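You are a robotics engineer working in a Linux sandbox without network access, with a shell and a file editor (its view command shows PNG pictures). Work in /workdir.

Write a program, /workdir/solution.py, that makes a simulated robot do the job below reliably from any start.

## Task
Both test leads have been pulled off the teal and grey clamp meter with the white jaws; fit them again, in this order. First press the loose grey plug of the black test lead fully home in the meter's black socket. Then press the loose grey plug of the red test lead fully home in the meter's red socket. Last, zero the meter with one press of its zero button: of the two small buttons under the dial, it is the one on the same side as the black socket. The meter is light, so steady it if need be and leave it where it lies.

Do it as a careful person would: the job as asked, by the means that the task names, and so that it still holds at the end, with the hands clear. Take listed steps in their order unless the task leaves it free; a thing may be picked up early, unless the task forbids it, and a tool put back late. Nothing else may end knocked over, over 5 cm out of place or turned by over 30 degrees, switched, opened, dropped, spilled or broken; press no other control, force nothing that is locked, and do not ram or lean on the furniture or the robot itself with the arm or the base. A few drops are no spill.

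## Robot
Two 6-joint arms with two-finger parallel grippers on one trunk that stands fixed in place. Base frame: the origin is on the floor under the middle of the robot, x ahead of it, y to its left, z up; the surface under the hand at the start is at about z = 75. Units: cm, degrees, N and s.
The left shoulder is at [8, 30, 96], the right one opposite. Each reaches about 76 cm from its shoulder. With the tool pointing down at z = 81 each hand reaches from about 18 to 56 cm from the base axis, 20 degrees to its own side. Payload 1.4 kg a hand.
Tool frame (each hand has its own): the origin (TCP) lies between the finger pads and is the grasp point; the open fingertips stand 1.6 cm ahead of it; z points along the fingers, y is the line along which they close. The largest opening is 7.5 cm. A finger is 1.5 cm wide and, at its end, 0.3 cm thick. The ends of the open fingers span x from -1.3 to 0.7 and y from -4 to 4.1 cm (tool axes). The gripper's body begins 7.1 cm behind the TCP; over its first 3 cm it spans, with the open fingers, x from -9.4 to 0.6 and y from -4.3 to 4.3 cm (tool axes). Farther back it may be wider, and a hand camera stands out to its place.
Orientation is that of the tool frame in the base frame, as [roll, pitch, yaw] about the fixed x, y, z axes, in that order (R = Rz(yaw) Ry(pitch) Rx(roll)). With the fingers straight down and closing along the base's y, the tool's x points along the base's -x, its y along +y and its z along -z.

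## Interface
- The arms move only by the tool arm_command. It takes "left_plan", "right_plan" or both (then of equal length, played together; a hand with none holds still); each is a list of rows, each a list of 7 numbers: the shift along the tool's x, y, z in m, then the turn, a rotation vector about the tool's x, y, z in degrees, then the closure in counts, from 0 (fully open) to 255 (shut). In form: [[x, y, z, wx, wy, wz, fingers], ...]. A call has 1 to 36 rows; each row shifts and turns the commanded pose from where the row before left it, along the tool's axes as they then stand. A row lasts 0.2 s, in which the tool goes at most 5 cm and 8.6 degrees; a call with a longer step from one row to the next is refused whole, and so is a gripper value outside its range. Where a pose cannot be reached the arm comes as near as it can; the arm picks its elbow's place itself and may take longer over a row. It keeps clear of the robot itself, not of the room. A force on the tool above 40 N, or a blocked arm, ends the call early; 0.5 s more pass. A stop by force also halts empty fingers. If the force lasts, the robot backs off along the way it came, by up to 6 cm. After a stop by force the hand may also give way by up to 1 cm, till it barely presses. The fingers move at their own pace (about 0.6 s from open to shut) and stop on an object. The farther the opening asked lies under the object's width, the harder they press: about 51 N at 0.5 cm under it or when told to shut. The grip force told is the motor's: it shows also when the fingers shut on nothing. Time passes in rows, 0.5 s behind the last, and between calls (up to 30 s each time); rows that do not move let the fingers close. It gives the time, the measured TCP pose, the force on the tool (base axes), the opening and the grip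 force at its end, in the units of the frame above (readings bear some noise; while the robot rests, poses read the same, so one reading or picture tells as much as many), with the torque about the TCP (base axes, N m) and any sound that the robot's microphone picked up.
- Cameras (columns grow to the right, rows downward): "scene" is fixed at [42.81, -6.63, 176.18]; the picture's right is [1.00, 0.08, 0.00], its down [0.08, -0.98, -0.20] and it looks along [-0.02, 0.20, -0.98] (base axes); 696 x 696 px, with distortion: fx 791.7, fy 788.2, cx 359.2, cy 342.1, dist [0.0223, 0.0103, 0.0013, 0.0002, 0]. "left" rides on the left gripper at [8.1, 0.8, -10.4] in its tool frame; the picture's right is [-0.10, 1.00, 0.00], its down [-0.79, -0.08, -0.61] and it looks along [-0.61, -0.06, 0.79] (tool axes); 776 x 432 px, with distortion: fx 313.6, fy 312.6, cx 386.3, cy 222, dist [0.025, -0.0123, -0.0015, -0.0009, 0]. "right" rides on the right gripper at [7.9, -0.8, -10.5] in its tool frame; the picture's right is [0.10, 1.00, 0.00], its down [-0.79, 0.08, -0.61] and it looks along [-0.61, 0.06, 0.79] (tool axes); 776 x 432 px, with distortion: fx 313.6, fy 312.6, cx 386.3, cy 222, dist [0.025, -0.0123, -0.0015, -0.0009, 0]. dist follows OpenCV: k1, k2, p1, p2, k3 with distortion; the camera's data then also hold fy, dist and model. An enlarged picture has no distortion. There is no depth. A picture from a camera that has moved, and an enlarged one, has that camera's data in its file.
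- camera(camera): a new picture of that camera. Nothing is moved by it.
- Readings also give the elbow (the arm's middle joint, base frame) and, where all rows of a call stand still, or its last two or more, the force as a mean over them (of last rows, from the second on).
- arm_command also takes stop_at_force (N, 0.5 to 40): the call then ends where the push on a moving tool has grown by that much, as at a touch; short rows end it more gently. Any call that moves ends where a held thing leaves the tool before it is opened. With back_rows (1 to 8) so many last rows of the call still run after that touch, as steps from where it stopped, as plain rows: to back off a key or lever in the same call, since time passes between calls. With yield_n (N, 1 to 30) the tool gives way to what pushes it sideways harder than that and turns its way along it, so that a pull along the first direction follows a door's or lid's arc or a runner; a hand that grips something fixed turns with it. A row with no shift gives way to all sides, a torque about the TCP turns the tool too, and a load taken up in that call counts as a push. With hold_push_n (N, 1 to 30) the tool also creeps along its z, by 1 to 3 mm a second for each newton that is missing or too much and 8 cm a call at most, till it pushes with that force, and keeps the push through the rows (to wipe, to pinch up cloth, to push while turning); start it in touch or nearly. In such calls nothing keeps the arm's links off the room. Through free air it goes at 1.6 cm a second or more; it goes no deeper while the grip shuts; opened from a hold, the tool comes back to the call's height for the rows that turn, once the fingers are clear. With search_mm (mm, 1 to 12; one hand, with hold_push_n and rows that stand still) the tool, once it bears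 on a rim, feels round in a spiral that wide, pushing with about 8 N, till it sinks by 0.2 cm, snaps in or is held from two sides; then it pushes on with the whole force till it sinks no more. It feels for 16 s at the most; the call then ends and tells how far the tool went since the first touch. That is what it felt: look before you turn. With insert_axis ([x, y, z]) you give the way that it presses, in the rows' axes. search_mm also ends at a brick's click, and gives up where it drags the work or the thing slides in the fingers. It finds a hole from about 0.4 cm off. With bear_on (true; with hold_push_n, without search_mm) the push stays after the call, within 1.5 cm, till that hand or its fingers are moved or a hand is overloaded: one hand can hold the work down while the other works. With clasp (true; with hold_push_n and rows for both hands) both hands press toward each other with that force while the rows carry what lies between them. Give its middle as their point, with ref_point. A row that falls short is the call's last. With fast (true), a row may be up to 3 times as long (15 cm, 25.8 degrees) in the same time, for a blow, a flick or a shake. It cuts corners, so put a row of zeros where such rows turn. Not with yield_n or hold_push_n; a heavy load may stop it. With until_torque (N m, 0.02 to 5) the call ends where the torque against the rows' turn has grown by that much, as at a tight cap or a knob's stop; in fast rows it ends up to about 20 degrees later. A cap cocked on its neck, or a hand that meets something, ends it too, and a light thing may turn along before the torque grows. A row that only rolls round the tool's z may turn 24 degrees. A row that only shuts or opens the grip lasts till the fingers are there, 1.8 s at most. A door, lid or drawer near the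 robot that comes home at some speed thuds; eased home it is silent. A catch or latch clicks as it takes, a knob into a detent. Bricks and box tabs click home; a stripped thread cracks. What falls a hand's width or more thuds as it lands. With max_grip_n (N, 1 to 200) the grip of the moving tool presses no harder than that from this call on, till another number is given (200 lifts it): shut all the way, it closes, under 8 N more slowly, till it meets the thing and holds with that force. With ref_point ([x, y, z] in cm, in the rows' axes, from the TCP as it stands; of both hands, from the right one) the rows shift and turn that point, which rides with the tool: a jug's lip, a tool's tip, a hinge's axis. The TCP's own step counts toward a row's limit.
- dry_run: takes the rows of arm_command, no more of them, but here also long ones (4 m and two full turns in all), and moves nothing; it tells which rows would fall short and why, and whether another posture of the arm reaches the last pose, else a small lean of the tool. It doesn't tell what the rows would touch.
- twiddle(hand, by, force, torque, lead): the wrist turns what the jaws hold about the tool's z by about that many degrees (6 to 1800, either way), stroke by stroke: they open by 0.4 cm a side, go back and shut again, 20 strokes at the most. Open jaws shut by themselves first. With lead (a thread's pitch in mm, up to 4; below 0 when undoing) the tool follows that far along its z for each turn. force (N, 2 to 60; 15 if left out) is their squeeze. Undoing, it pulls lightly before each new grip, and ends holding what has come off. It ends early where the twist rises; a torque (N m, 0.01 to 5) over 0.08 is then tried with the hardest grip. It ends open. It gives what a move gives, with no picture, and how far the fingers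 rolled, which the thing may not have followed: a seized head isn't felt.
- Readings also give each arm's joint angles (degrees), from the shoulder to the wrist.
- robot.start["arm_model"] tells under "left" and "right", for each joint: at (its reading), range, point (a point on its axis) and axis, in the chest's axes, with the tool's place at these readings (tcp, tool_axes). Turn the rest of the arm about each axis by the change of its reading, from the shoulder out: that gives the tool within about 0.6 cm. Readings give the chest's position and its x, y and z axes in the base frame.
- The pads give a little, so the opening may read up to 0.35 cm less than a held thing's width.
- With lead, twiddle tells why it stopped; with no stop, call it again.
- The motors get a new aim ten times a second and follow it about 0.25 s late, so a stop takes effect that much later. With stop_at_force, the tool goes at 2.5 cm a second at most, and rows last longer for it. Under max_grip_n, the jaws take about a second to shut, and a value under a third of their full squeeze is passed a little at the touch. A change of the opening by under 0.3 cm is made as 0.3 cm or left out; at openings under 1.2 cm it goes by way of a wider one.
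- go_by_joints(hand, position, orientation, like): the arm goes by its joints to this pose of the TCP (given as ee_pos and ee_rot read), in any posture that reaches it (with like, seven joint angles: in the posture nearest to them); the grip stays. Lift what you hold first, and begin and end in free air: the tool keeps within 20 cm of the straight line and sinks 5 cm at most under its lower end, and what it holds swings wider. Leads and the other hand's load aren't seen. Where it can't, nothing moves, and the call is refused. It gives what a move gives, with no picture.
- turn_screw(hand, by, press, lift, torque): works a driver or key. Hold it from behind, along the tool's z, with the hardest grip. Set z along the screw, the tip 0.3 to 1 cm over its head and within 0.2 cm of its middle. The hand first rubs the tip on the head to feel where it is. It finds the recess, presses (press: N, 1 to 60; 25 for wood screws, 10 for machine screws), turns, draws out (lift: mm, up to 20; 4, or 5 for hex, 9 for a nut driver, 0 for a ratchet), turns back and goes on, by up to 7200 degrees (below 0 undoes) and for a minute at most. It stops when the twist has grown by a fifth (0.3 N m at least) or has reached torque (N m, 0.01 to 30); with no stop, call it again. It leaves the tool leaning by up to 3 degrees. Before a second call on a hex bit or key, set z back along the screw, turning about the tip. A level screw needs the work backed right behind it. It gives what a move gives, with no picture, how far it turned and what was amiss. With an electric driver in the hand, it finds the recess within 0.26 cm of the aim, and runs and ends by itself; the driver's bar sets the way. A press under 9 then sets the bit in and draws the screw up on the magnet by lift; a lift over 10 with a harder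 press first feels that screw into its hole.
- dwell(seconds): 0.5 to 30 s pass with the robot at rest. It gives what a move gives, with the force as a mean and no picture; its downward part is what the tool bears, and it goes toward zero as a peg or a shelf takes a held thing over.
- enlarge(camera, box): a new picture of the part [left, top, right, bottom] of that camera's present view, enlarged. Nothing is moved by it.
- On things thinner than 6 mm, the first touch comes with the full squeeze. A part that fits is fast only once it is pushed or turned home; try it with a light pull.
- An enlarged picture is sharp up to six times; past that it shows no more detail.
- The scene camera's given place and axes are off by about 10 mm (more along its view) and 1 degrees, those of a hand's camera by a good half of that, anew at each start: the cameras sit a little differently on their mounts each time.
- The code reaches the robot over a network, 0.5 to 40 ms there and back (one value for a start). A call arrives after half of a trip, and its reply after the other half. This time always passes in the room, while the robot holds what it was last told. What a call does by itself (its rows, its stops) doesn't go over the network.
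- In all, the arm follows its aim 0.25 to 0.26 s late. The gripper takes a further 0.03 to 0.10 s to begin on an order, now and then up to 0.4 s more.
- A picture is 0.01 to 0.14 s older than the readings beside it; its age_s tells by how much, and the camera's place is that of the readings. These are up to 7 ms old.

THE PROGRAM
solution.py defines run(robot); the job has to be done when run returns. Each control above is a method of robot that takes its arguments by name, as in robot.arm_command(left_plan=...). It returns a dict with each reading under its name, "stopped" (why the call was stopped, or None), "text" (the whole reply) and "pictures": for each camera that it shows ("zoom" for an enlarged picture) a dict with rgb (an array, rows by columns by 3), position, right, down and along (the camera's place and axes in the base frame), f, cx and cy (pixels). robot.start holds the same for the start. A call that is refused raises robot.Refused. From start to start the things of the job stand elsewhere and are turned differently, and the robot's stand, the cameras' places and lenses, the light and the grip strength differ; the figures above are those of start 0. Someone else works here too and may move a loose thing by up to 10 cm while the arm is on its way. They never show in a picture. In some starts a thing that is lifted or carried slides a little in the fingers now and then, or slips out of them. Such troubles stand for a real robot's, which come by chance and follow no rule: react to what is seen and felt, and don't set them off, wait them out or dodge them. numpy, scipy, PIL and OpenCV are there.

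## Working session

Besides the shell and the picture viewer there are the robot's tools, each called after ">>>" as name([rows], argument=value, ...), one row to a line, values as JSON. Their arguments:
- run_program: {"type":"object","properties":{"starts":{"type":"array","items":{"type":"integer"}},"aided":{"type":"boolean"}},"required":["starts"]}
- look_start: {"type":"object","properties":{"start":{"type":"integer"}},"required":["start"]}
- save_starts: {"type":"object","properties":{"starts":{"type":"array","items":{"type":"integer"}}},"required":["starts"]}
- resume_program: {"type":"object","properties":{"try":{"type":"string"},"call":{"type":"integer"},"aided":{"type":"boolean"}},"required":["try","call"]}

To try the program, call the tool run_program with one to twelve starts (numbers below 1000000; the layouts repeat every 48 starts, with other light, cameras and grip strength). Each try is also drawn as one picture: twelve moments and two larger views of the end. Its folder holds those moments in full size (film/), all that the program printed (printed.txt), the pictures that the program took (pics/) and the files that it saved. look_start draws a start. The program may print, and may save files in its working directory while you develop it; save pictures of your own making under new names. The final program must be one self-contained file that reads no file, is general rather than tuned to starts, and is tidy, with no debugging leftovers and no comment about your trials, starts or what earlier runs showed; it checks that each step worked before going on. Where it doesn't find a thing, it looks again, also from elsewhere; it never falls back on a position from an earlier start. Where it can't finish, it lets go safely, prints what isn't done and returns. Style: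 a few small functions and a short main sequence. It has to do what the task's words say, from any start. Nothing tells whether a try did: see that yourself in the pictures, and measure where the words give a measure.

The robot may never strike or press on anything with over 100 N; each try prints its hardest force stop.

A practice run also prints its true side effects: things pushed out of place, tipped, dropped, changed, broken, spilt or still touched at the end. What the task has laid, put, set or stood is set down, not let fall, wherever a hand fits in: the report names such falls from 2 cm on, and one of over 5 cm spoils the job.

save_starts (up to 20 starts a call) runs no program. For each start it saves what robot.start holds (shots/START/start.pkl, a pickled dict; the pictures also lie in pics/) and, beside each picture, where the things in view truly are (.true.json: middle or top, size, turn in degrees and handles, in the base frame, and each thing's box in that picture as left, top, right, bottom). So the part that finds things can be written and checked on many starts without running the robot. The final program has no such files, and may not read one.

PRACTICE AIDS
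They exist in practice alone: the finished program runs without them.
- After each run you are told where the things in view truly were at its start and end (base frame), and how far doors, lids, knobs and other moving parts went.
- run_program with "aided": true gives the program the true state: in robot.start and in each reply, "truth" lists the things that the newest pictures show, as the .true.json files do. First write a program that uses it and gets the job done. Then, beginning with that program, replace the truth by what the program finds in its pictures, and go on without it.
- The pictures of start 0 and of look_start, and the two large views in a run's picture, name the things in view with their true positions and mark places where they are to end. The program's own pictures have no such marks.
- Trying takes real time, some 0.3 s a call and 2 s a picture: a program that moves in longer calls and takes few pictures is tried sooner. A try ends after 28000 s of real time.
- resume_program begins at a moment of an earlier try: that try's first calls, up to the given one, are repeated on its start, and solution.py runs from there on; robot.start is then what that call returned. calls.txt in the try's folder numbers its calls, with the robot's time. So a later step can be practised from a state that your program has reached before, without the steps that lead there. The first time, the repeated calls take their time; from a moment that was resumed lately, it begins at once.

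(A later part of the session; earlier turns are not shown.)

```bash
cd /workdir; cat dev/p5_plan.py
```

```text
# ---------------------------------------------------------------- room for the hands

HOPELESS = 100.0


def bench_top(height=TABLE):
    return [(np.eye(4), (-100, -200, 0), (200, 200, height), 0)]


def meter_solids(meter):
    """The case, the jaws, the trigger and the dial."""
    return [(meter, (-1.8, -2.5, -2.6), (13.8, 2.5, -0.5), 0.5), (meter, (14, -1.9, -1.8), (21.4, 1.9, -1.3), 0.5),
            (meter, (8.5, 0, -3), (15, 5, -0.5), 0), (meter, (5, -1.5, 0), (8, 1.5, 0.6), 0)]


def plug_solids(colour, plug):
    height, tail_height, _, length = PLUG_SIZES[colour]
    return [(plug, (0, 0, 0.3), (0, 0, height - 0.4), 0.55), (plug, (0, 0, tail_height), (length + 2, 0, tail_height), 0.45)]


def underside(colour, plug):
    return apply(plug, PLUGS[colour]["barrel"])[..., 2].min(-1)


def fingers(T, gap):
    """Points on the fingers of a tool at T, as balls."""
    ends = [np.linspace(part[:4], part[4:], 5).reshape(-1, 2, 2, 3) for part in finger_parts(gap).values()]
    return balls(apply(T, np.vstack([np.linspace(end[:, 0], end[:, 1], 6).reshape(-1, 3) for end in ends])))


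def hand(T, gap):
    """Balls that fill the rest of the hand: the fingers' carriages, the body, the motor and the camera."""
    parts = np.vstack([grid((-3.4, -0.8), (-gap / 2 - 0.8, gap / 2 + 0.8), (-4.8,), (1.5,)).T, grid((-7.2, -4.4, -1.6), (-2.3, 2.3), (-9.3,), (2.8,)).T,
                       [(-4.4, 0, -13.5, 4), (3.5, 0, -12, 1.5), (8.4, 0, -11.2, 2.2)]])
    return balls(apply(T, parts[:, :3]), parts[:, 3])


def limb(side, T, gap):
    """Balls that fill the hand and the arm."""
    elbow, bend, wrist = np.moveaxis(skeleton(side, joints_of(side, T)), -2, 0)
    middles = np.stack([wrist, *np.linspace(bend, elbow, 5), *np.linspace(elbow, SHOULDER[side], 4)[1:3]], -2)
    return np.concatenate([hand(T, gap), balls(middles, (6, 6, 4.5, 4.5, 5.5, 6.5, 6, 5))], -2)


def shortfall(have, want):
    """A cost that grows from 0, at what is wanted, to hopeless where nothing is left."""
    return HOPELESS * (have <= 0) + 10 * ramp(have, want, 0) ** 2


def awkwardness(side, poses, gap, solids, room):
    """How near tool poses, and the way down to them, bring the arm to its limits and the hand to solids."""
    cost = shortfall(np.minimum(leeway(side, poses), leeway(side, shifted(poses, HOVER * Z)) + 3), 14)
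    ok = cost < HOPELESS
    if ok.any():
        cost[ok] += shortfall(clearance(fingers(poses[ok], gap), solids), room) + shortfall(clearance(hand(poses[ok], gap), solids), 1.2)
    return cost


def discomfort(poses):
    """A hand that leans far sees the bench poorly."""
    return ((np.degrees(np.arcsin(np.clip(-poses[..., 2, 0], -1, 1))) - 12) / 18) ** 2


def cheapest(costs, *stacks):
    best = np.unravel_index(costs.argmin(), costs.shape)
    return costs[best], *(np.broadcast_to(stack, (*costs.shape, 4, 4))[best] for stack in stacks)


def first_clear(costs, rooms, clear, *stacks):
    """The cheapest choice for two arms that passes the test; those like one that fails, or with no more room, cost more."""
    costs = costs + np.zeros_like(rooms)
    for _ in range(30):
        cost, *choice = cheapest(costs, *stacks)
        if cost >= HOPELESS or clear is None or clear(*choice):
            return cost, *choice
        failed = costs.argmin()
        costs += 3 * (rooms < rooms.flat[failed] + 0.7) + 3 * (norm((stacks[-1] - choice[-1])[..., :3, 3], axis=-1) < 0.01)
    return HOPELESS, *choice


# ---------------------------------------------------------------- leads

class Lead(NamedTuple):
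    """In the meter's frame: where a lead stays put and where it heads for, its length up to there if pinned, and the turn that straightens it."""
    anchor: np.ndarray
    course: np.ndarray
    free: float
    ease: float


def read_lead(view, colour, plug, meter):
    """A lead counts as pinned if it heads into the meter or goes out of sight at its edge, and does not show on its face."""
    points, shows = trace_lead(view, colour, plug)
    points, plug = apply(inv(meter), points) * [1, 1, 0] - 1.55 * Z, inv(meter) @ plug
    onward = points + (points - points[np.maximum(np.arange(len(points)) - 3, 0)])
    gaps, gaps_onward = (clearance(balls(course[:, None]), meter_solids(np.eye(4))) for course in (points, onward))
    lengths, first = LEAD_STEP * np.arange(len(points)), np.append(gaps[:-1] < 0.5, True).argmax()
    spare, there = lengths - norm(points - SOCKETS[colour], axis=1), slice(first, first + 10)
    lost = gaps_onward[first] < -0.6 or ((shows < 0.25) & (gaps < 0.3))[there].any() or gaps[-1] < 1.3 and first + 4 > len(points)
    pinned = lost and ((shows > 0.5) & (gaps < -0.9))[there].sum() < 4 and spare[first] < 22
    last = first if pinned else np.append(spare[:-1] > 12, True).argmax()
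    chords = np.unwrap([bearing(plug[:3, 0]), *bearing(points[:last + 1] - plug[:3, 3]), bearing(points[last] - SOCKETS[colour])], period=360)
    course = points[last] + 8 * pinned * unit(plug[:3, 3] - points[last]) * [1, 1, 0]
    return Lead(points[last], course, lengths[last] if pinned else np.inf, chords[-1] - chords[0])


def first_lift(plug, lead):
    """Up, and toward the lead; no farther than a short, pinned lead allows."""
    return min(3.2, 0.5 + 0.3 * lead.free) * Z + 1.2 * plug[:3, 0] * [1, 1, 0]


def lacking(colour, lead):
    """By how much a pinned lead is too short for its plug to be brought to the socket."""
    return norm((lead.anchor - SOCKETS[colour])[:2]) + 12 - lead.free


def lead_costs(colour, lead, seats):
    """For plugs seated in these ways, how near tail and lead will pass to what has to stay clear."""
    _, tail_height, _, length = PLUG_SIZES[colour]
    tails, share = apply(seats, block(np.linspace(1, length, 5), (0,), (tail_height,))), np.linspace(0, 1, 30)[:, None]
    ends = tails[:, -1:]
    curves = (1 - share) ** 2 * ends + 2 * share * (1 - share) * (ends + 8 * seats[:, None, :3, 0]) + share ** 2 * lead.course
    trails = np.concatenate([tails, curves], 1)
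    keep_clear = [(curves, SOCKETS[colour]), (trails, ZERO)] + [(trails, SOCKETS["red"])] * (colour == "black")
    return 8 * ramp(seats[:, 0, 0], 0.1, 0.9) + sum(1.5 * shortfall(norm((points - place)[..., :2], axis=-1).min(1) + 0.1, 3.2) for points, place in keep_clear)


# ---------------------------------------------------------------- choosing grasps

class Grasp(NamedTuple):
    """The tool's pose in the plug's frame as the fingers begin to shut and once they have, and what follows on the grasp."""
    cost: float
    side: str
    opening: float
    tool: np.ndarray
    shut: np.ndarray
    way: np.ndarray
    sequel: str


SEATS = {colour: frame(place + SEATED * Z, spin(np.arange(0, 360, 6), Z)) for colour, place in SOCKETS.items()}


def barrel_grasps(colour):
    """The tool in the plug's frame, with its pads on both sides of the barrel."""
    flip, tilt = grid((0, 180), range(0, 46, 5))
    poses, lowest = tool((0, 0, 0), flip, tilt), {"black": 0.9, "red": 0.38}[colour] + 0.44 * np.sin(np.radians(tilt))
    return shifted(poses, lowest[:, None] * Z - apply(poses, (0.25, 0, 1.45)))


def rod_grasps(plug, rod):
    """The tool in the plug's frame, from about above, with its pads on both sides of a round part that lies along the rod's x."""
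    up = (plug @ rod)[2, :3]
    roll, flip, tilt = grid(range(-30, 31, 10), (0, 180), range(-10, 41, 10))
    poses = tool((0, 0, 0), flip, tilt)
    poses = shifted(poses, (0.4 * abs(np.sin(np.radians(tilt))) - 0.25)[:, None] * Z - apply(poses, np.outer(0.2 + 0.1 * np.sign(tilt), X)[:, None] + 1.45 * Z)[:, 0])
    return rod @ frame(R=spin(roll - np.degrees(np.arctan2(up[1], up[2])), X)) @ poses


def seat_reach(bench, side, poses):
    meter = bench.meters[side]
    return awkwardness(side, meter @ poses, 1.7, bench_top(meter[2, 3] - 3.1) + meter_solids(meter), 0.3) + 2 * discomfort(meter @ poses)


def crowding(colour, poses, seats, others):
    """How near the fingers at these poses, and the tails of plugs in these seats, come to other solids."""
    tails = balls(apply(seats, np.outer(range(1, 7), X) + PLUG_SIZES[colour][1] * Z), 0.5)
    return shortfall(clearance(fingers(poses, 1.4), others) - 0.4, 0.6) + shortfall(clearance(tails, others), 1)


def hindrance(bench):
    """For each way to turn the black plug in its socket, how much harder that makes it to seat the red one."""
    seats, total = SEATS["red"][::2], 0
    for tools in np.split(barrel_grasps("red"), 2):
        poses = seats @ tools[1::2, None]
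        costs = np.min([seat_reach(bench, side, poses) for side in SHOULDER], 0) + 8 * ramp(seats[:, 0, 0], 0.1, 0.9)
        total += np.array([(costs + crowding("red", poses, seats, plug_solids("black", black))).min().clip(0, 30) / 2 for black in SEATS["black"]])
    return total - total.min()


def seat_costs(bench, side, colour, helds, lead, straight=None):
    """The costs of all ways to turn plugs held like this over their socket; straight is the hand's heading for a straight lead."""
    seats = SEATS[colour]
    poses = seats @ inv(helds)[:, None]
    cost = seat_reach(bench, side, poses) + lead_costs(colour, lead, seats) + bench.doubt(colour + " seat", seats)
    for other, seat in bench.seated.items():
        cost += crowding(colour, poses, seats, plug_solids(other, seat))
    bend = (bearing(lead.course - SOCKETS[colour]) - bearing(seats[:, :3, 0]) + 180) % 360 - 180
    looped = 0 if straight is None else abs(straight[:, None] - heading_of(bench.meter @ poses) - bend) > 180
    return cost + 5 * (bend / 150) ** 2 + 3 * looped + bench.hindrance, seats


def choose_meeting(bench, giver, colour, held, lead, clear=None):
    """Where to hold up a plug by its tail for the other hand: the cost, the plug's pose, and that hand's grasp."""
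    taker, takes, holder = OTHER[giver], barrel_grasps(colour), inv(held)
    take_costs = (seat_costs(bench, taker, colour, inv(takes), lead)[0].min(1) + shortfall(apart(hand(takes, 2.2), hand(holder, 0.7)), 1.5)
                  + shortfall(np.minimum(*(apart(fingers(takes, gap), fingers(holder, 1.2)) for gap in (1, 2.2))) - 0.35, 0.8))
    x, y, yaw, roll, pitch = grid((30, 37), (-12, 0, 12), range(0, 360, 15), range(-75, 76, 15), (-30, -15, 0, 15))
    plugs = frame(np.column_stack([x, y, np.full_like(x, TABLE + 14)]), spin(yaw, Z) @ spin(pitch, Y) @ spin(roll, X))
    span = apply(bench.meter, lead.anchor) - plugs[:, :3, 3]
    base = shortfall(leeway(giver, plugs @ holder), 25) + norm(span, axis=1) / 12 + (angle(span, plugs[:, :3, 0]) / 120) ** 2 + bench.doubt("meeting", plugs)
    options = []
    for k in np.argsort(take_costs)[:6]:
        cost = base + take_costs[k] + sum(shortfall(leeway(taker, plugs @ frame(height * Z) @ takes[k]), 25) for height in (0, 8)) / 2
        best = np.argsort(cost)[:150]
        limbs = limb(giver, plugs[best] @ holder, 0.7), limb(taker, plugs[best] @ takes[k], 2.2)
        ways_in = limb(taker, shifted(plugs[best] @ frame(8 * Z) @ takes[k], (5 * np.sign(SHOULDER[taker][1]) * Y + Z) * np.arange(3)[:, None, None]), 2.2)
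        room = np.min([apart(limbs[0][:, -8:], limbs[1]), apart(limbs[0], limbs[1][:, -8:]), apart(limbs[0], ways_in).min(0) - 3], 0)
        cost = cost[best] + shortfall(room, 7) + sum(shortfall(clearance(part, bench_top()) - 3, 5) for part in limbs)
        options.append((cost, room, plugs[best], takes[k, None]))
    costs, rooms, plugs, takes = map(np.array, zip(*options))
    return first_clear(costs, rooms, clear, plugs, takes)


def direct_grasps(bench, side, colour, plug, lead, solids):
    """Grasps by the barrel, from which the plug can be seated; the closing pads may set a leaning plug straighter."""
    shuts, pivot = barrel_grasps(colour), 0.4 * PLUG_SIZES[colour][0] * Z
    later = seat_costs(bench, side, colour, inv(shuts), lead, heading_of(plug @ shuts) + lead.ease)[0].min(1)
    for roll in (0, 10, 20, 28):
        righting, opening = frame(pivot, spin(-np.sign(plug[2, 1]) * roll, X)) @ frame(-pivot), 2.6 + roll / 40
        poses = plug @ righting @ shuts
        costs = awkwardness(side, poses, opening, solids + bench_top(underside(colour, plug)), 0.35) + discomfort(poses) / 2 + roll / 4
        for cost, after, shut in zip(costs, later, shuts):
            yield Grasp(cost + min(after, 45), side, opening, righting @ shut, shut, -righting[:3, 2], "seat" if after < 45 else "lay down")


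def indirect_grasps(bench, side, colour, plug, lead, solids):
    """Grasps by the tail, for handing the plug over, and across the barrel, for laying it down elsewhere."""
    height, tail_height, neck, _ = PLUG_SIZES[colour]
    for rod, opening in (frame((neck + 0.9, 0, tail_height)), 1.9), (frame(0.5 * height * Z, spin(-90, Y)), 2.4):
        tools = rod_grasps(plug, rod)
        costs = awkwardness(side, plug @ tools, opening, solids + bench_top(underside(colour, plug) - 0.2), 0.4) + discomfort(plug @ tools) / 2
        costs += shortfall(clearance(fingers(tools, opening), plug_solids(colour, np.eye(4))), 0.35)
        for k in np.argsort(costs)[:8]:
            after = 12 + choose_meeting(bench, side, colour, inv(tools[k]), lead)[0] if rod[0, 3] and costs[k] < HOPELESS else 50
            way = inv(plug)[:3, :3] @ (tools[k][:3, 1] @ plug[2, :3] * (plug @ tools[k])[:3, 1] - Z)
            yield Grasp(costs[k] + min(after, 50), side, opening, tools[k], tools[k], unit(way), "hand over" if after < 50 else "lay down")


def grasps(bench, colour, plugs, lead):
    """The ways to take a plug, best first; plugs tells where it lies for each arm that may take it."""
    found = []
    for kind in (direct_grasps, indirect_grasps):
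        if all(grasp.cost > 18 for grasp in found):
            found += [grasp._replace(cost=grasp.cost + bench.doubt(colour + side, grasp.tool)) for side, plug in plugs.items()
                      for grasp in kind(bench, side, colour, plug, lead, bench.solids(bench.meters[side])) if grasp.cost < HOPELESS]
    return sorted(found, key=lambda grasp: grasp.cost)


def hold_costs(bench, side, lead):
    """The costs and the poses, in the meter's frame, of grips across the meter's case or its jaws."""
    x, flip, tilt = grid((0, 2, 4, 6, 16.8), (0, 180), range(0, 41, 8))
    holds = tool(np.column_stack([x, 0 * x, -1.9 - 0.3 * (x > 15)]), flip, tilt) @ frame(0.4 * X - TIP)
    cost = awkwardness(side, bench.meter @ holds, 7.5, bench_top() + bench.solids(bench.meter), 0.6)
    return cost + abs(x - lead.anchor[0]) / 3 + discomfort(bench.meter @ holds) + bench.doubt("hold", holds), holds


def choose_pull(bench, side, colour, held, plug, lead, clear=None):
    """For drawing a pinned lead out: the other hand's grip on the meter, this hand's pose meanwhile, and its shift."""
    end, anchor = apply(plug, PLUGS[colour]["lead"][:32].mean(0)), apply(bench.meter, lead.anchor)
    heading, tilt, roll = grid(heading_of(plug @ inv(held)) + np.arange(-60, 61, 20), range(0, 46, 15), range(-45, 46, 15))
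    waits = tool((0, 0, 0), heading, tilt, roll)
    waits = shifted(waits, end - apply(waits @ held @ inv(plug), end))
    wait_costs = awkwardness(side, waits, 1, bench_top() + bench.solids(bench.meter), 1.5) + degrees_between(waits, plug @ inv(held)) / 30
    wait_costs += shortfall(underside(colour, waits @ held) - TABLE + 0.5, 1.5)
    veer, rise = grid(range(-75, 76, 25), (20, 35, 55))
    shifts = anchor + spin(bearing(end - anchor) + veer, Z) @ spin(rise, -Y) @ X * (lead.free + lacking(colour, lead) + 5) - end
    ends = shifted(waits[:, None], shifts)
    pull_costs = wait_costs[:, None] + shortfall(leeway(side, ends), 14) + abs(veer) / 25 + rise / 20 + shortfall(30 - abs(ends[..., 1, 3]), 8)
    costs, holds = hold_costs(bench, OTHER[side], lead)
    best, limbs = np.argsort(costs)[:20], (limb(side, waits[:, None], 1), limb(side, ends, 1))
    helpers = limb(OTHER[side], shifted(bench.meter @ holds[best, None], np.outer((0, HOVER), Z)), 7.5)
    rooms = np.array([np.minimum(apart(limbs[0], np.vstack(helper)), apart(limbs[1], helper[0])) for helper in helpers])
    return first_clear(costs[best, None, None] + pull_costs + shortfall(rooms + 2, 9), rooms, clear, holds[best, None, None], waits[:, None], frame(shifts))


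def choose_puller(bench, colour, plug, lead):
    """The side that should take a plug with a pinned lead, so that the other can steady the meter."""
    def cost(side):
        ways = grasps(bench, colour, {side: shifted(plug, bench.arms[side].drift)}, lead)
        return ways[0].cost + choose_pull(bench, side, colour, inv(ways[0].shut), shifted(plug, first_lift(plug, lead)), lead)[0] if ways else np.inf
    return min(SHOULDER, key=cost)


def choose_rest(bench, arm):
    """The tool's pose for standing its plug on a bare spot, as upright as it can, and handy for a new grasp once the lead has turned it back."""
    here, lead, takes = arm.pose @ arm.held, bench.lead, barrel_grasps(arm.colour)
    retakes = frame(bench.spots, spin(bearing(bench.plug[:3, 0]), Z))[:, None] @ takes
    later = np.min([shortfall(leeway(side, shifted(retakes, other.drift)) - 6, 14) + seat_costs(bench, side, arm.colour, inv(takes), lead)[0].min(1)
                    for side, other in bench.arms.items()], (0, 2))
    taut = np.maximum(norm(bench.spots - apply(bench.meter, lead.anchor), axis=1) - lead.free - 2, 0)
    spot_costs = later.clip(0, 40) / 2 + norm(bench.spots + arm.drift - here[:3, 3], axis=1) / 4 + 5 * taut
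    best = np.argsort(spot_costs)[:30]
    poses = tool(bench.spots[best, None] + arm.drift, *grid(heading_of(arm.pose) + np.arange(-90, 91, 30), range(-15, 46, 10), range(-45, 46, 15)))
    lowest = np.minimum(apply(poses @ arm.held, THE_PLUG[arm.colour].corners)[..., 2].min(-1), apply(poses, TIP)[..., 2] - 0.5)
    poses = shifted(poses, (TABLE + 1.5 - lowest)[..., None] * Z)
    plugs = poses @ arm.held
    cost = (spot_costs[best, None] + angle(plugs[..., :3, 2], Z) / 6 + degrees_between(plugs, here) / 40 + bench.doubt("rest", poses)).ravel()
    poses = poses.reshape(-1, 4, 4)
    best = np.argsort(cost + shortfall(leeway(arm.side, poses), 14))[:400]
    return cheapest(cost[best] + awkwardness(arm.side, poses[best], 2, bench_top() + bench.solids(bench.meters[arm.side]), 1.5), poses[best])[1]


def choose_press(bench, side):
    """Cost and tool pose, in the meter's frame, of the best way to put the shut fingertips on the zero button; best is along its long side."""
    meter, aside = bench.meters[side], (0, 0.45, -0.3)[sum(name == "press" for name, _ in bench.failed) % 3]
    presses = tool(ZERO + aside * Y, *grid(range(0, 360, 10), range(15, 51, 5))) @ frame(-TIP)
    cost = awkwardness(side, meter @ presses, 0, bench_top(meter[2, 3] - 3.1) + bench.solids(meter)[1:], 1.3) + discomfort(meter @ presses)
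    return cheapest(cost + 1.5 * presses[:, 1, 1] ** 2 + bench.doubt("press", presses), presses)
```

```bash
cd /workdir; cat dev/p6_job.py
```

```text
# ---------------------------------------------------------------- looking and reaching

class Bench:
    """The cameras, the arms, and what is known, has been done, is being tried, and has failed;
    `meter` is the meter's pose for the scene camera, `meters` that for each arm."""

    def __init__(self, robot):
        self.link = Link(robot)
        self.scene, self.arms = Camera(self.link, "scene"), {side: Arm(self.link, side) for side in SHOULDER}
        self.meter = self.spots = self.plug = self.lead = self.hindrance = None
        self.meters, self.seated, self.zeroed, self.trying, self.failed = {}, {}, False, {}, []

    def doubt(self, what, poses):
        """A cost on poses like those that have failed."""
        return sum(8 * ramp(degrees_between(poses, T), 45, 0) for name, T in self.failed if name == what)

    def seated_parts(self):
        return [apply(seat, part) for colour, seat in self.seated.items() for part in PLUGS[colour].values()]

    def solids(self, meter):
        return meter_solids(meter) + [solid for colour, seat in self.seated.items() for solid in plug_solids(colour, meter @ seat)]

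    def set_drift(self, arm, drift):
        arm.drift = np.clip(drift, -4, 4)
        self.meters[arm.side] = shifted(self.meter, arm.drift)

    def sight_meter(self, arm):
        """Find the meter with the camera of a hand that hovers over it."""
        target = Target(arm, THE_METER, self.meters[arm.side], self.seated_parts())
        self.set_drift(arm, (target.pose - self.meter)[:3, 3])
        self.meters[arm.side] = target.pose
        return target

    def use(self, side):
        self.arms[OTHER[side]].park()
        return self.arms[side]

    def rehearse(self, *moves):
        """Whether the robot can take its arms, one after the other, along these paths."""
        paths = {side: [arm.aim] for side, arm in self.arms.items()}
        for arm, path in moves:
            paths[arm.side] += list(path[np.linspace(0, len(path) - 1, min(len(path), 11)).astype(int)])
            paths[OTHER[arm.side]] += paths[OTHER[arm.side]][-1:] * min(len(path), 11)
        left, right = (arm.plan(paths[side][1:]) for side, arm in self.arms.items())
        return "short by" not in self.link.call("dry_run", **left, **right)["text"]

    def on_ray(self, pose, height):
        """The scene camera tells distances poorly, so a pose is moved along its ray to a known height."""
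        eye = self.scene.told[:3, 3]
        return frame(eye + (pose[:3, 3] - eye) * (height - eye[2]) / (pose[2, 3] - eye[2]), pose[:3, :3])

    def find(self, thing, covers=()):
        """Search with the scene camera, then with the camera of each hand."""
        pose = self.scene.hunt(thing, (31, 55), (-24, 0, 24), 12, covers)
        if pose is not None and thing is THE_METER:
            return self.on_ray(pose, thing.height)
        if pose is not None:
            on_meter = clearance(balls(self.on_ray(pose, TABLE + 1.5)[None, :3, 3]), meter_solids(self.meter)[:1]) < -0.3
            return self.on_ray(pose, TABLE + 3.1 * on_meter + pose[2, 3] - underside(thing.name, pose))
        for arm in self.arms.values():
            if pose is None:
                arm.travel(tool((30, 24 * arm.outward, 98), -45 * arm.outward, 5))
                pose = arm.hunt(thing, (24, 40, 56), np.array([-8, 8, 24]) * arm.outward, 8, covers)
                arm.park()
        return need(pose, f"the {thing.name} {'' if thing is THE_METER else 'plug '}is not to be seen")

    def survey(self):
        """With the hands clear, find the meter and see which plugs sit in it."""
        for arm in self.arms.values():
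            if not arm.calibrated:
                arm.calibrate()
            arm.park()
        meter = None if self.meter is None else self.scene.recognise(THE_METER, self.meter, 4.5)
        self.meter = self.find(THE_METER) if meter is None else self.on_ray(meter, THE_METER.height)
        for arm in self.arms.values():
            self.set_drift(arm, arm.drift)
        if "pop" in self.link.sounds and self.seated:
            for colour in [colour for colour in self.seated if not self.shows_seated(colour)] or list(self.seated)[-1:]:
                del self.seated[colour]
        self.link.sounds = ""

    def shows_seated(self, colour):
        seat = self.meter @ self.seated[colour]
        plug = self.scene.follow(THE_PLUG[colour], seat)
        return plug is not None and norm((self.on_ray(plug, seat[2, 3]) - seat)[:3, 3]) < 0.5

    def find_plug(self, colour):
        self.plug = plug = self.find(THE_PLUG[colour], [apply(self.meter, part) for part in self.seated_parts()])
        self.spots = bare_spots(self.scene.look(block((22, 62), (-32, 32), (TABLE,)), 0))
        self.lead = read_lead(self.scene.look(plug[None, :3, 3], 24), colour, plug, self.meter)
        self.hindrance = hindrance(self) if colour == "black" else 0
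        return plug, self.lead


def check_hold(arm):
    """Make sure that the plug is still in the fingers, and see whether it has shifted there since it was taken."""
    need(arm.gap > 0.25, "the plug has left the fingers")
    model, guess, taken = plug_model(arm.colour, shaded=True), arm.pose @ arm.held, arm.pose @ arm.taken
    view = arm.look(apply(guess, THE_PLUG[arm.colour].corners), 1.0)
    pose, share, count = best_fit(view, model, [guess], (0.3, 0.2, 0.1, 0.05, 0.03), slack=(0.08, 0.05, 0.08, 0.6, 0.8, 2), prior=taken)
    if share < 0.7 or norm((pose - taken)[:3, 3]) > 0.25:
        starts = pose @ frame(0.4 * np.array([0 * X, X, -X, Z, -Z]))
        other = best_fit(view, model, starts, (0.4, 0.3, 0.2, 0.1, 0.05, 0.03), slack=(0.4, 0.1, 0.4, 2, 4, 5), prior=taken)
        if other[1] > 0.6 and other[1] * other[2] > 1.15 * share * count:
            pose, share, count = other
            arm.taken = inv(arm.pose) @ pose
    need(share > 0.38, "the plug has turned in the fingers")
    if share > 0.5:
        arm.held = inv(arm.pose) @ pose


class Target:
    """A thing that one hand's camera keeps in sight; riders are parts that go with it and hide some of it."""

    def __init__(self, arm, thing, guess, riders=(), turns=()):
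        self.arm, self.thing, self.pose, self.riders, self.keeps_twist = arm, thing, guess, riders, False
        pose = arm.recognise(thing, guess, 6, self.load(), riders, turns)
        if pose is None and thing is THE_METER:
            arm.travel(hover(arm.side, hover(arm.side, arm.aim, 3), 3))
            pose = arm.hunt(thing, guess[0, 3] + np.array([-6, 6]), guess[1, 3] + np.array([-6, 6]), 6, self.load(), riders)
        if pose is None:
            arm.drift = arm.drift / 2
        self.update(pose)

    def load(self):
        return [apply(self.arm.pose @ self.arm.held, part) for part in PLUGS[self.arm.colour].values()] if self.arm.colour else []

    def update(self, pose):
        need(pose, f"the {'meter' if self.thing is THE_METER else 'plug'} is not where it was")
        self.pose = pose @ frame(R=spin(self.keeps_twist * bearing(pose[:3, :3].T @ self.pose[:3, 0]), Z))

    def follow(self):
        if self.arm.colour:
            check_hold(self.arm)
        self.update(self.arm.follow(self.thing, self.pose, self.load(), self.riders))


def close_in(target, place, way, stages):
    """Bring the tool along way toward place(), both in the target's frame, correcting by sight at each stage's distance to its tolerance;
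    gives the spot that the fingertips are then to go to."""
    arm, lag = target.arm, None
    for distance, tolerance in stages:
        for attempt in range(10):
            goal, direction = target.pose @ frame(-distance * way) @ place(), target.pose[:3, :3] @ way
            miss = apply(goal, TIP) - apply(arm.pose, TIP)
            ahead, aside, askew = miss @ direction, norm(np.cross(miss, direction)), degrees_between(goal, arm.pose)
            need(askew < 40, "the target has turned")
            if lag is None or ahead < -0.2 - distance / 4 or aside > 0.6 or askew > 4 + attempt / 2:
                arm.settle(shifted(goal, min(distance - 1.8, 0) * direction), direction)
                lag = (arm.aim - arm.pose)[:3, 3] @ direction
            elif ahead > 0.4 or aside > tolerance * (1 + attempt / 8):
                arm.nudge(miss - min(ahead, 0) * direction)
                need((arm.aim - arm.pose)[:3, 3] @ direction < lag + 1.8, "something is in the hand's way")
            else:
                break
            target.follow()
        else:
            raise Trouble("the hand does not come to its place")
    return apply(goal, TIP) + distance * direction


# ---------------------------------------------------------------- the steps of the job

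def reach_for(bench, colour, plug, lead):
    """Bring a hand over the plug, choosing the grasp anew from what its camera shows."""
    sides = [choose_puller(bench, colour, plug, lead)] if lacking(colour, lead) > 0 else list(SHOULDER)
    plugs, targets, arm = {side: shifted(plug, bench.arms[side].drift) for side in sides}, {}, None

    def effort(grasp):
        return grasp.cost + (degrees_between(plugs[grasp.side] @ grasp.tool, arm.pose) / 50 if arm is bench.arms[grasp.side] else 4)

    for _ in range(5):
        grasp = need(min(grasps(bench, colour, plugs, lead), key=effort, default=None), "no hand can take the plug")
        side, bench.trying = grasp.side, {colour + grasp.side: grasp.tool}
        if arm is bench.arms[side] and degrees_between(plugs[side] @ grasp.tool, arm.pose) < 25:
            return targets[side], grasp
        arm = bench.use(side)
        arm.opening = grasp.opening
        arm.travel(hover(side, plugs[side] @ grasp.tool))
        targets[side] = Target(arm, THE_PLUG[colour], plugs[side], turns=RESTING)
        bench.set_drift(arm, (targets[side].pose - plug)[:3, 3])
        plugs = {name: targets[name].pose if name in targets else frame(pose[:3, 3], targets[side].pose[:3, :3]) for name, pose in plugs.items()}
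    raise Trouble("the plug looks different from every side")


def take(target, grasp):
    """Close in on a plug and shut the fingers on it."""
    arm, by_barrel = target.arm, grasp.sequel == "seat"
    arm.opening, target.keeps_twist = grasp.opening, by_barrel
    arm.advance(close_in(target, lambda: grasp.tool, grasp.way, [(2.3, 0.15)]), 0 if by_barrel else 0.2)
    planned = inv(grasp.shut)
    seen = planned @ grasp.tool @ inv(arm.pose) @ target.pose
    arm.grip(0)
    for _ in range(2):
        if by_barrel and arm.gap > 1.1:
            arm.grip(arm.gap + 0.5)
            arm.grip(0)
    need(0.8 < arm.gap < 1.15 if by_barrel else 0.3 < arm.gap < 1.6, "the fingers did not shut on the plug alone")
    pitch = spin(turn_of(seen[:3, :3] @ planned[:3, :3].T)[1], Y)
    arm.held = arm.taken = frame(planned[:3, 3] + (seen - planned)[:3, 3] * [1, 0, 1], pitch @ planned[:3, :3])
    arm.colour = target.thing.name


def draw_lead(bench, arm, plug, lead):
    """Draw more of a pinned lead out from under the meter, while the other hand steadies the meter."""
    helper, drift = bench.arms[OTHER[arm.side]], (arm.aim @ arm.held - plug)[:3, 3]
    helper.opening = 7.5

    def clear(hold, wait, shift):
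        wait, hold = shifted(wait, drift), bench.meter @ hold
        hold = shifted(hold, 2 * unit((wait - hold)[:3, 3]))
        return bench.rehearse((arm, wait[None]), (helper, route(helper.side, helper.aim, shifted(hold, HOVER * Z))),
                              (helper, hold[None]), (arm, between(wait, shift @ wait, np.linspace(0, 1, 5))))

    cost, hold, wait, shift = choose_pull(bench, arm.side, arm.colour, arm.held, plug, lead, clear)
    need(cost < HOPELESS, "the other hand has no room to steady the meter")
    bench.trying["hold"] = hold
    arm.play(steps(arm.aim, shifted(wait, drift), 1.0, 4))
    helper.travel(hover(helper.side, bench.meters[helper.side] @ hold, HOVER + 1))
    helper.advance(close_in(bench.sight_meter(helper), lambda: hold, -Z, [(3.2, 0.25)]), 0)
    helper.grip(0)
    need(helper.gap > 3, "the fingers did not shut on the meter")
    arm.slide(shift[:3, 3], 0.7)
    arm.slide(-2 * unit(shift[:3, 3]))
    bench.lead = lead._replace(free=lead.free + lacking(arm.colour, lead))
    helper.release()
    helper.park()


def hand_over(bench, giver, lead):
    """Hold the plug up by its tail, and take it by its barrel with the other hand."""
    taker = bench.arms[OTHER[giver.side]]
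    taker.opening = 2.2

    def clear(plug, grasp):
        way_in = route(taker.side, taker.aim, plug @ frame(8 * Z) @ grasp)
        return apart(limb(taker.side, way_in, 2.2), limb(giver.side, plug @ inv(giver.held), 0.7)).min() > 4 and bench.rehearse(
            (giver, route(giver.side, giver.aim, plug @ inv(giver.held))), (taker, way_in), (taker, plug @ frame(np.outer((4, 0, -1), Z)) @ grasp))

    cost, plug, grasp = choose_meeting(bench, giver.side, giver.colour, giver.held, lead, clear)
    need(cost < HOPELESS, "the hands cannot meet")
    bench.trying["meeting"] = plug
    giver.travel(plug @ inv(giver.held), 3.0)
    check_hold(giver)
    plug = giver.pose @ giver.held
    taker.travel(plug @ frame(8 * Z) @ grasp, 2.5)
    target = Target(taker, THE_PLUG[giver.colour], plug, [apply(inv(giver.held), part) for part in finger_parts(giver.gap).values()])
    bench.set_drift(taker, giver.drift + (target.pose - plug)[:3, 3])
    take(target, Grasp(0, taker.side, 2.2, grasp, grasp, -Z, "seat"))
    giver.way, taker.way = giver.pose[:3, 2], None
    giver.release()
    giver.park()
    return taker


def carry(bench, arm, lead, straight):
    """Bring the held plug over its socket, choosing its turn anew from what the camera shows; gives the meter in sight and the seat."""
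    meter = None
    for _ in range(4):
        check_hold(arm)
        cost, seat = cheapest(*seat_costs(bench, arm.side, arm.colour, arm.held[None], lead, straight))
        need(cost < HOPELESS, "the socket is out of reach with this grasp")
        over = hover(arm.side, bench.meters[arm.side] @ seat @ inv(arm.held), 4.5)
        if meter and degrees_between(over, arm.pose) < 25 and norm((over - arm.pose)[:3, 3]) < 5.5:
            return meter, seat
        arm.travel(over, 3.0)
        meter = bench.sight_meter(arm)
    raise Trouble("the meter does not stay in its place")


def push_in(meter, seat):
    """Line the plug up with its socket and push, a few times over. The camera tends to show the plug too near;
    one that misses comes to rest on the face, which tells by how much."""
    arm, error = meter.arm, 0.13
    sight = unit((seat @ inv(arm.held) @ arm.mount @ arm.lens - seat)[:3, 3])
    for _ in range(4):
        place = shifted(seat, error * sight)
        arm.advance(close_in(meter, lambda: place @ inv(arm.held), -Z, [(1.8, 0.4), (0.65, 0.12)]), 0.5)
        for force in (16, 21, 25):
            meter.follow()
            base = (inv(meter.pose) @ arm.pose @ arm.held)[:3, 3]
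            if norm((base - place[:3, 3])[:2]) > 0.3 or force > 16 and base[2] < 0.15:
                break
            arm.press(arm.held[:3, 3], force)
        error = np.clip(base[2] / sight[2], -0.5, 0.5)
        arm.slide(2 * Z, 0.5)


def insert(bench, meter, seat):
    """True once the held plug has snapped home."""
    arm = meter.arm
    if arm.until("snap", lambda: push_in(meter, seat)):
        bench.seated[arm.colour] = seat
        arm.release()
        return True
    bench.failed.append((arm.colour + " seat", seat))
    arm.rise(HOVER * Z)
    return False


def fit_plug(bench, colour):
    plug, lead = bench.find_plug(colour)
    target, grasp = reach_for(bench, colour, plug, lead)
    take(target, grasp)
    arm, lift = target.arm, first_lift(target.pose, lead)
    straight = heading_of(arm.pose)[None] + lead.ease
    arm.rise(lift)
    check_hold(arm)
    if lacking(colour, lead) > 0:
        draw_lead(bench, arm, frame(plug[:3, 3] + lift, (arm.pose @ arm.held)[:3, :3]), lead)
    else:
        arm.rise(1.4 * lift)
    need(grasp.sequel != "lay down", "the plug has to be put down and taken anew")
    if grasp.sequel == "hand over":
        arm, straight = hand_over(bench, arm, lead), None
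    need(any(insert(bench, *carry(bench, arm, lead, straight)) for _ in range(2)), "the plug does not snap home")


def zero_meter(bench):
    arm, meter = bench.use(min(SHOULDER, key=lambda side: choose_press(bench, side)[0])), None
    arm.opening = 0
    for _ in range(3):
        cost, press = choose_press(bench, arm.side)
        need(cost < HOPELESS, "the zero button is out of reach")
        bench.trying["press"] = press
        if meter is None or degrees_between(meter.pose @ press, arm.pose) > 20:
            arm.travel(hover(arm.side, bench.meters[arm.side] @ press))
            meter = bench.sight_meter(arm)
    bench.zeroed = arm.until("click", lambda: arm.tap(close_in(meter, lambda: press, -Z, [(3.5, 0.5), (1.0, 0.12)])))
    arm.flinch()
    need(bench.zeroed, "the zero button does not click")


def lay_down(bench, arm):
    """Stand the held plug on the bench, lowering it until it is borne."""
    rest, rise = choose_rest(bench, arm), min(4, bench.lead.free / 4) * Z
    bench.failed.append(("rest", rest))
    if arm.pose[2, 3] < TABLE + 9:
        arm.rise(rise)
    arm.travel(shifted(rest, rise), 3.0)
    arm.settle(rest, -Z)
    for _ in range(8):
        height = arm.pose[2, 3]
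        arm.nudge(-0.6 * Z)
        if height - arm.pose[2, 3] < 0.25:
            return


def let_go(bench):
    """Leave both hands empty and clear of the work."""
    for arm in sorted(bench.arms.values(), key=lambda arm: arm.colour is not None):
        for step in (lambda: arm.colour and arm.gap > 0.25 and lay_down(bench, arm), arm.release, arm.park):
            for _ in range(3):
                try:
                    step()
                    break
                except Trouble as trouble:
                    print(f"While letting go, {trouble}.")


def still_to_do(bench):
    return [f"fit the {colour} plug" for colour in PLUGS if colour not in bench.seated] + ["zero the meter"] * (not bench.zeroed)


def run(robot):
    bench = Bench(robot)
    for _ in range(14):
        try:
            bench.survey()
            loose = [colour for colour in PLUGS if colour not in bench.seated]
            if loose:
                fit_plug(bench, loose[0])
            elif not bench.zeroed:
                zero_meter(bench)
            else:
                return
        except Trouble as trouble:
            print(f"Starting this step again: {trouble}.")
            bench.failed += bench.trying.items()
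        bench.trying = {}
        let_go(bench)
    if still_to_do(bench):
        print("Not done: " + ", ".join(still_to_do(bench)) + ".")
```

```bash
cd /workdir; cat dev/hook.py dev/s.sh dev/lim.sh dev/build.sh dev/show.py dev/ed.py; cat dev/t20.py; ls runs | tail -12
```

```text
# ================= development hook
import pickle as _pickle, time as _time, traceback as _tb
np.set_printoptions(precision=2, suppress=True, linewidth=200)
_LOG=[]; _TXT=[]; _S={'t':0,'n':0,'view':None}; _LIMIT=globals().get('_LIMIT',620)
class _Late(Exception): pass
def _say(*a): _TXT.append(f"{_S['n']:3d} {_S['t']:5.1f} "+' '.join(str(x) for x in a))
def print(*a): _say('PRINT',*a)
def _pp(T): return f"{T[:3,3]} z{T[:3,2]} h{bearing(T[:3,0]):.0f}"
def _tl(T): return f"h{heading_of(T):.0f} t{np.degrees(np.arcsin(-T[2,0])):.0f} r{np.degrees(np.arcsin(T[2,1])):.0f}"
class _Robot:
    def __init__(s,r): s.r=r; s.start=r.start; s.Refused=r.Refused
    def __getattr__(s,name):
        def call(**k):
            if _S['t']>_LIMIT: raise _Late()
            rep=getattr(s.r,name)(**k); _S['n']+=1; _S['t']=rep.get('time_s',_S['t']); _S['reply']=rep
            if rep.get('stopped'): _say('STOPPED',rep['stopped'])
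            if rep.get('heard'): _say('HEARD',rep['heard'])
            if name=='arm_command':
                odd=[l for l in rep['text'].split('\n') if l.strip() and 'joints allow' not in l and 'stops so far' not in l and not l.startswith(('left_','right_','time_s','chest','heard','It is shown','pictures'))]
                if odd: _say('  text',' / '.join(odd)[:260])
            return rep
        return call
def _wrap(owner,name,after,before=None):
    f=owner[name] if isinstance(owner,dict) else getattr(owner,name)
    def g(*a,**k):
        if before: before(*a,**k)
        r=f(*a,**k)
        if after: after(r,*a,**k)
        return r
    if isinstance(owner,dict): owner[name]=g
    else: setattr(owner,name,g)
def _look(v,cam,*a):
    p=dict(_S['reply']['pictures']['zoom']); p['rgb']=cv2.imencode('.jpg',p['rgb'],[1,93])[1]
    v.log=dict(tag='view',riders=v.riders,n=_S['n'],cam=cam.name,pic=p,cast=cam.cast,fix=cam.fix,hidden=v.hidden,pose=getattr(cam,'pose',None),gap=getattr(cam,'gap',None),fits=[]); _LOG.append(v.log)
def _kind(model):
    return 'meter' if model is meter_model else next((c for c in PLUGS if any(cell.cell_contents is PLUGS[c] for cell in model.__closure__)),'finger')
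def _best(r,view,model,guesses,*a,**k):
    view.log['hidden']=view.hidden; view.log['fits'].append((_kind(model),r[0],float(r[1]),float(r[2]),guesses[0]))
    _say(' fit',view.log['cam'],_kind(model),_pp(r[0]),f'{r[1]:.2f} {r[2]:.0f} moved',r[0][:3,3]-guesses[0][:3,3],f'{degrees_between(r[0],guesses[0]):.0f}')
def _play(r,arm,poses):
    _say('  move',arm.side[0],len(poses),arm.pose[:3,3],_tl(arm.pose),'lag',arm.aim[:3,3]-arm.pose[:3,3],'F',np.array(arm.reply[arm.side+'_force']),'gap',arm.gap,f'lee{leeway(arm.side,arm.aim):.0f}')
    _LOG.append(dict(tag='move',n=_S['n'],side=arm.side,aim=arm.aim,pose=arm.pose))
_G=globals()
_wrap(Camera,'look',_look); _wrap(_G,'best_fit',_best); _wrap(Arm,'play',_play)
_wrap(Arm,'calibrate',lambda r,arm:_say('MOUNT',arm.side,arm.mount[:3,3]))
_wrap(Arm,'press',lambda r,arm,p,f:_say('PRESS',f))
_wrap(Arm,'tap',None,lambda *a:_say('TAP'))
_wrap(Target,'follow',lambda r,t:t.arm.colour and t.thing is THE_METER and _say('  base',(inv(t.pose)@t.arm.pose@t.arm.held)[:3,3]-SOCKETS[t.arm.colour]))
_wrap(Arm,'nudge',None,lambda arm,shift,*a:_say(' nudge',shift))
_wrap(Arm,'settle',None,lambda arm,goal,way:_say(' settle',apply(goal,TIP)-apply(arm.pose,TIP),f'{degrees_between(goal,arm.pose):.1f}'))
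_wrap(Bench,'rehearse',lambda r,*a:_say('REHEARSE',r,_S['reply']['text'][:170]))
_wrap(Bench,'survey',lambda r,b:_say('SURVEY',_pp(b.meter),list(b.seated),b.zeroed))
_wrap(Bench,'find_plug',lambda r,b,c:_say('PLUG',c,_pp(r[0]),'anchor',r[1].anchor[:2],f'free {r[1].free:.0f} ease {r[1].ease:.0f} lacks {lacking(c,r[1]):.0f} spots {len(b.spots)}'))
_wrap(_G,'reach_for',lambda r,*a:_say('GRASP',r[1].side,r[1].sequel,_pp(r[0].pose),f'cost {r[1].cost:.1f} flip {int(r[1].tool[0,0]>0)}',_tl(r[0].pose@r[1].tool),f'right {degrees_between(r[1].tool,r[1].shut):.0f}'))
_wrap(_G,'take',lambda r,t,*a:_say('TAKEN',t.arm.gap))
_wrap(_G,'carry',lambda r,*a:_say('CARRY yaw',round(bearing(r[1][:3,0])),_tl(r[0].arm.pose)))
def _ins(r,bench,meter,seat): _say('INSERT',r)
_wrap(_G,'insert',_ins)
for _n in ('draw_lead','hand_over','lay_down','zero_meter'): _wrap(_G,_n,lambda r,*a,_n=_n:_say('DONE',_n),lambda *a,_n=_n:_say('BEGIN',_n))
_run=run
def run(robot):
    try: _run(_Robot(robot)); _say('END')
    except _Late: _say('LATE')
    except Exception: _say('CRASH',_tb.format_exc())
    finally:
        _pickle.dump(_LOG,open('log.pkl','wb')); open('log.txt','w').write('\n'.join(_TXT)+'\n')
# summary of a run's log
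for d in "$@"; do echo "== $d"; grep -E '^ *[0-9]+ +[0-9.]+ [A-Z]|  text|File|Error' runs/$d/log.txt | grep -v -E 'MOUNT|text stops so far|text stopped in|HEARD snap|REHEARSE True|DONE|BEGIN zero|TAP' | sed -E 's/  */ /g; s/z\[[^]]*\] (h-?[0-9]+ )(\[.*)?/\1/; s/anchor \[[^]]*\] //; s/free inf //; s/lacks -inf //; s/spots [0-9]+//; s/Starting this step again/AGAIN/; s/^ ?([0-9]+) [0-9.]+ /\1 /' | awk '{if($2=="PRESS"||$2=="TAKEN"||$2=="INSERT"||$2=="HEARD"||$2=="CARRY"||$2=="END"||$2=="BEGIN"){printf " | %s",$0}else printf "\n%s",$0}END{print ""}' | cut -c1-${W:-260} | head -${N:-40}; done
# build with a sim-time limit
cd /workdir; sh dev/build.sh >/dev/null; sed -i "s/globals().get('_LIMIT',[0-9]*)/$1/" solution.py; grep -c "_LIMIT=$1" solution.py
cd /workdir; cat dev/p[1-6]_*.py > /tmp/final.py; if [ "$1" = final ]; then cp /tmp/final.py solution.py; else cat /tmp/final.py dev/hook.py $1 > solution.py; fi; python3 -c "exec(open('solution.py').read())" && wc -l solution.py
exec(open('/workdir/dev/dbg.py').read())
def getview(l):
    p=dict(l['pic']); p['rgb']=cv2.imdecode(p['rgb'],1)
    v=View(p,l['cast'],l['fix']); v.hidden=list(l['hidden']); v.riders=l.get('riders',[]); v.raw=p['rgb']
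    return v
def logof(run): return pickle.load(open(glob.glob(f'/workdir/runs/{run}/log.pkl')[0],'rb'))
def views(run): return {l['n']:l for l in logof(run) if l['tag']=='view'}
def picture(l,marks=True):
    v=getview(l); im=np.ascontiguousarray(v.raw[...,::-1])
    if marks:
        for kind,pose,*_ in l['fits']:
            draw(v,pose,meter_model if kind=='meter' else finger_model(l['gap']) if kind=='finger' else plug_model(kind,True),im)
        for h in v.hidden: cv2.polylines(im,[np.round(h).astype(np.int32)],True,(255,200,0),1)
    return im
if __name__=='__main__' and len(sys.argv)>1:
    raw='-r' in sys.argv; args=[a for a in sys.argv[1:] if a!='-r']; ims=[]; labs=[]
    for a in args:
        if not a.isdigit(): run=a; V=views(a); continue
        n=min(V,key=lambda k:abs(k-int(a))); ims.append(picture(V[n],not raw)); labs.append(f'{run} {n}')
    c=2 if len(ims)<=4 else 3
    sheet(ims,c,776 if c==2 else 600,'a',labs)
def sub(f,a,b):
    f='/workdir/dev/'+[n for n in __import__('os').listdir('/workdir/dev') if n.startswith(f) and n.endswith('.py')][0]
    s=open(f).read(); assert s.count(a)==1,(f,s.count(a),a); open(f,'w').write(s.replace(a,b))
def cut(f,a,b,new=''):
    f='/workdir/dev/'+[n for n in __import__('os').listdir('/workdir/dev') if n.startswith(f) and n.endswith('.py')][0]
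    s=open(f).read(); i=s.index(a); j=s.index(b,i) if b else len(s); open(f,'w').write(s[:i]+new+s[j:]); return s[i:j]
# offline planner over all layouts
exec(open('/workdir/dev/dbg.py').read())
S={**pickle.load(open('dev/scene0.pkl','rb')),**pickle.load(open('dev/scene1.pkl','rb'))}
class B:
    def __init__(s,m): s.meter=m; s.seated={}; s.failed=[]; s.meters={k:m for k in SHOULDER}; s.arms={k:type('A',(),{'drift':0*Z}) for k in SHOULDER}
    def solids(s,m): return meter_solids(m)+[x for c,seat in s.seated.items() for x in plug_solids(c,m@seat)]
    def doubt(s,k,T): return 0
def tl(T): return np.degrees(np.arcsin(-T[2,0]))
for s in map(int,sys.argv[1:]):
    q,cast,o=S[s]; v=View(q,cast,np.eye(4)); b=B(o['meter']); line=f'{s:2d}'; t0=time.time()
    for c in PLUGS:
        P=o[c].copy(); P[2,3]+=TABLE-apply(P,THE_PLUG[c].corners)[:,2].min(); lead=read_lead(v,c,P,b.meter); b.hindrance=hindrance(b) if c=='black' else 0
        line+=f' | {c[0]} l{angle(P[:3,2],Z):.0f} e{lead.ease:.0f}'; sides=list(SHOULDER); nb=None
        if lead.free<99: line+=f' PIN{lead.free:.0f}/{lacking(c,lead):.0f}'
        sides=[choose_puller(b,c,P,lead)] if lacking(c,lead)>0 else list(SHOULDER)
        G=grasps(b,c,{k:P for k in sides},lead)
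        if not G: line+=' NONE'; continue
        g=G[0]; line+=f' {g.cost:.0f} {g.side[0]} {g.sequel[:4]} t{tl(P@g.tool):.0f} r{degrees_between(g.tool,g.shut):.0f}'; side=g.side; held=inv(g.shut); st=heading_of(P@g.shut)[None]+lead.ease
        if lacking(c,lead)>0:
            cost,hold,wait,sh=choose_pull(b,side,c,held,shifted(P,first_lift(P,lead)),lead); line+=f' PULL {cost:.0f} x{hold[0,3]:.0f} turn{degrees_between(wait,P@g.shut):.0f} {sh[:3,3].round()}'
        if g.sequel=='hand over':
            cost,pl,take=choose_meeting(b,g.side,c,held,lead); side=OTHER[side]; held=inv(take); st=None; line+=f' M{cost:.0f} f{int(take[0,0]>0)}'
        cost,seat=cheapest(*seat_costs(b,side,c,held[None],lead,st)); b.seated[c]=seat
        line+=f' seat {cost:.0f} y{bearing(seat[:3,0]):.0f} t{tl(b.meter@seat@inv(held)):.0f} L{lead_costs(c,lead,seat[None])[0]:.0f}'
    cost,p,side=min(((*choose_press(b,sd),sd) for sd in SHOULDER),key=lambda t:t[0])
    print(line,f'| z {cost:.0f} {side[0]} t{tl(b.meter@p):.0f} {time.time()-t0:.0f}s',flush=True)
020_start9
021_start9
022_start11
022_start15
022_start17
022_start18
022_start19
022_start20
022_start22
022_start24
022_start25
022_start5
```

```bash
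cd /workdir; W=170 N=70 sh dev/s.sh 022_start5
```

```text
== 022_start5

13 SURVEY [61.98 -4.62 78.1 ] h24 
22 PLUG black [53.4 15.03 75.03] h-176 ease -26 
24 GRASP left seat [52.59 16.54 75.39] h-177 cost 7.1 flip 1 h3 t45 r4 right 0 | 32 TAKEN 1.01 | 39 CARRY yaw 126 h-13 t41 r-3
62 PRINT AGAIN: the plug has turned in the fingers. | 62 BEGIN lay_down
75 SURVEY [61.95 -4.59 78.1 ] h24 
84 PLUG black [54.69 -1.18 75.05] h135 ease 21 
92 GRASP left seat [54.3 -0.01 75.26] h134 cost 15.5 flip 1 h-45 t48 r5 right 0 | 98 TAKEN 1.01
100 PRINT AGAIN: the plug has turned in the fingers. | 100 BEGIN lay_down
111 SURVEY [61.95 -4.59 78.1 ] h24 
120 PLUG black [48. -4.91 75.03] h105 ease 52 
122 GRASP right seat [47.03 -3.02 75.26] h102 cost 16.0 flip 0 h102 t41 r1 right 0 | 131 TAKEN 1.01 | 138 CARRY yaw 48 h64 t40 r-2 | 170 PRESS 16 | 176 INSERT True
178 SURVEY [61.94 -4.48 78.1 ] h24 
187 PLUG red [35.43 -4.3 75.04] h170 ease 41 
189 GRASP right seat [34.19 -1.2 75.36] h167 cost 21.2 flip 1 h-13 t38 r1 right 0 | 197 TAKEN 0.97 | 204 CARRY yaw -174 h30 t34 r-5 | 223 PRESS 16 | 228 INSERT True
230 SURVEY [61.85 -4.45 78.1 ] h23 
230 PRINT AGAIN: the zero button is out of reach.
232 SURVEY [61.85 -4.45 78.1 ] h23 
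232 PRINT AGAIN: the zero button is out of reach.
234 SURVEY [61.85 -4.45 78.1 ] h23 
234 PRINT AGAIN: the zero button is out of reach.
236 SURVEY [61.85 -4.45 78.1 ] h23 
236 PRINT AGAIN: the zero button is out of reach.
238 SURVEY [61.85 -4.45 78.1 ] h23 
238 PRINT AGAIN: the zero button is out of reach.
240 SURVEY [61.85 -4.45 78.1 ] h23 
240 PRINT AGAIN: the zero button is out of reach.
242 SURVEY [61.85 -4.45 78.1 ] h23 
242 PRINT AGAIN: the zero button is out of reach.
244 SURVEY [61.85 -4.45 78.1 ] h23 
244 PRINT AGAIN: the zero button is out of reach.
246 SURVEY [61.85 -4.45 78.1 ] h23 
246 PRINT AGAIN: the zero button is out of reach.
248 SURVEY [61.85 -4.45 78.1 ] h23 
248 PRINT AGAIN: the zero button is out of reach.
249 PRINT Not done: zero the meter. | 249 END
```

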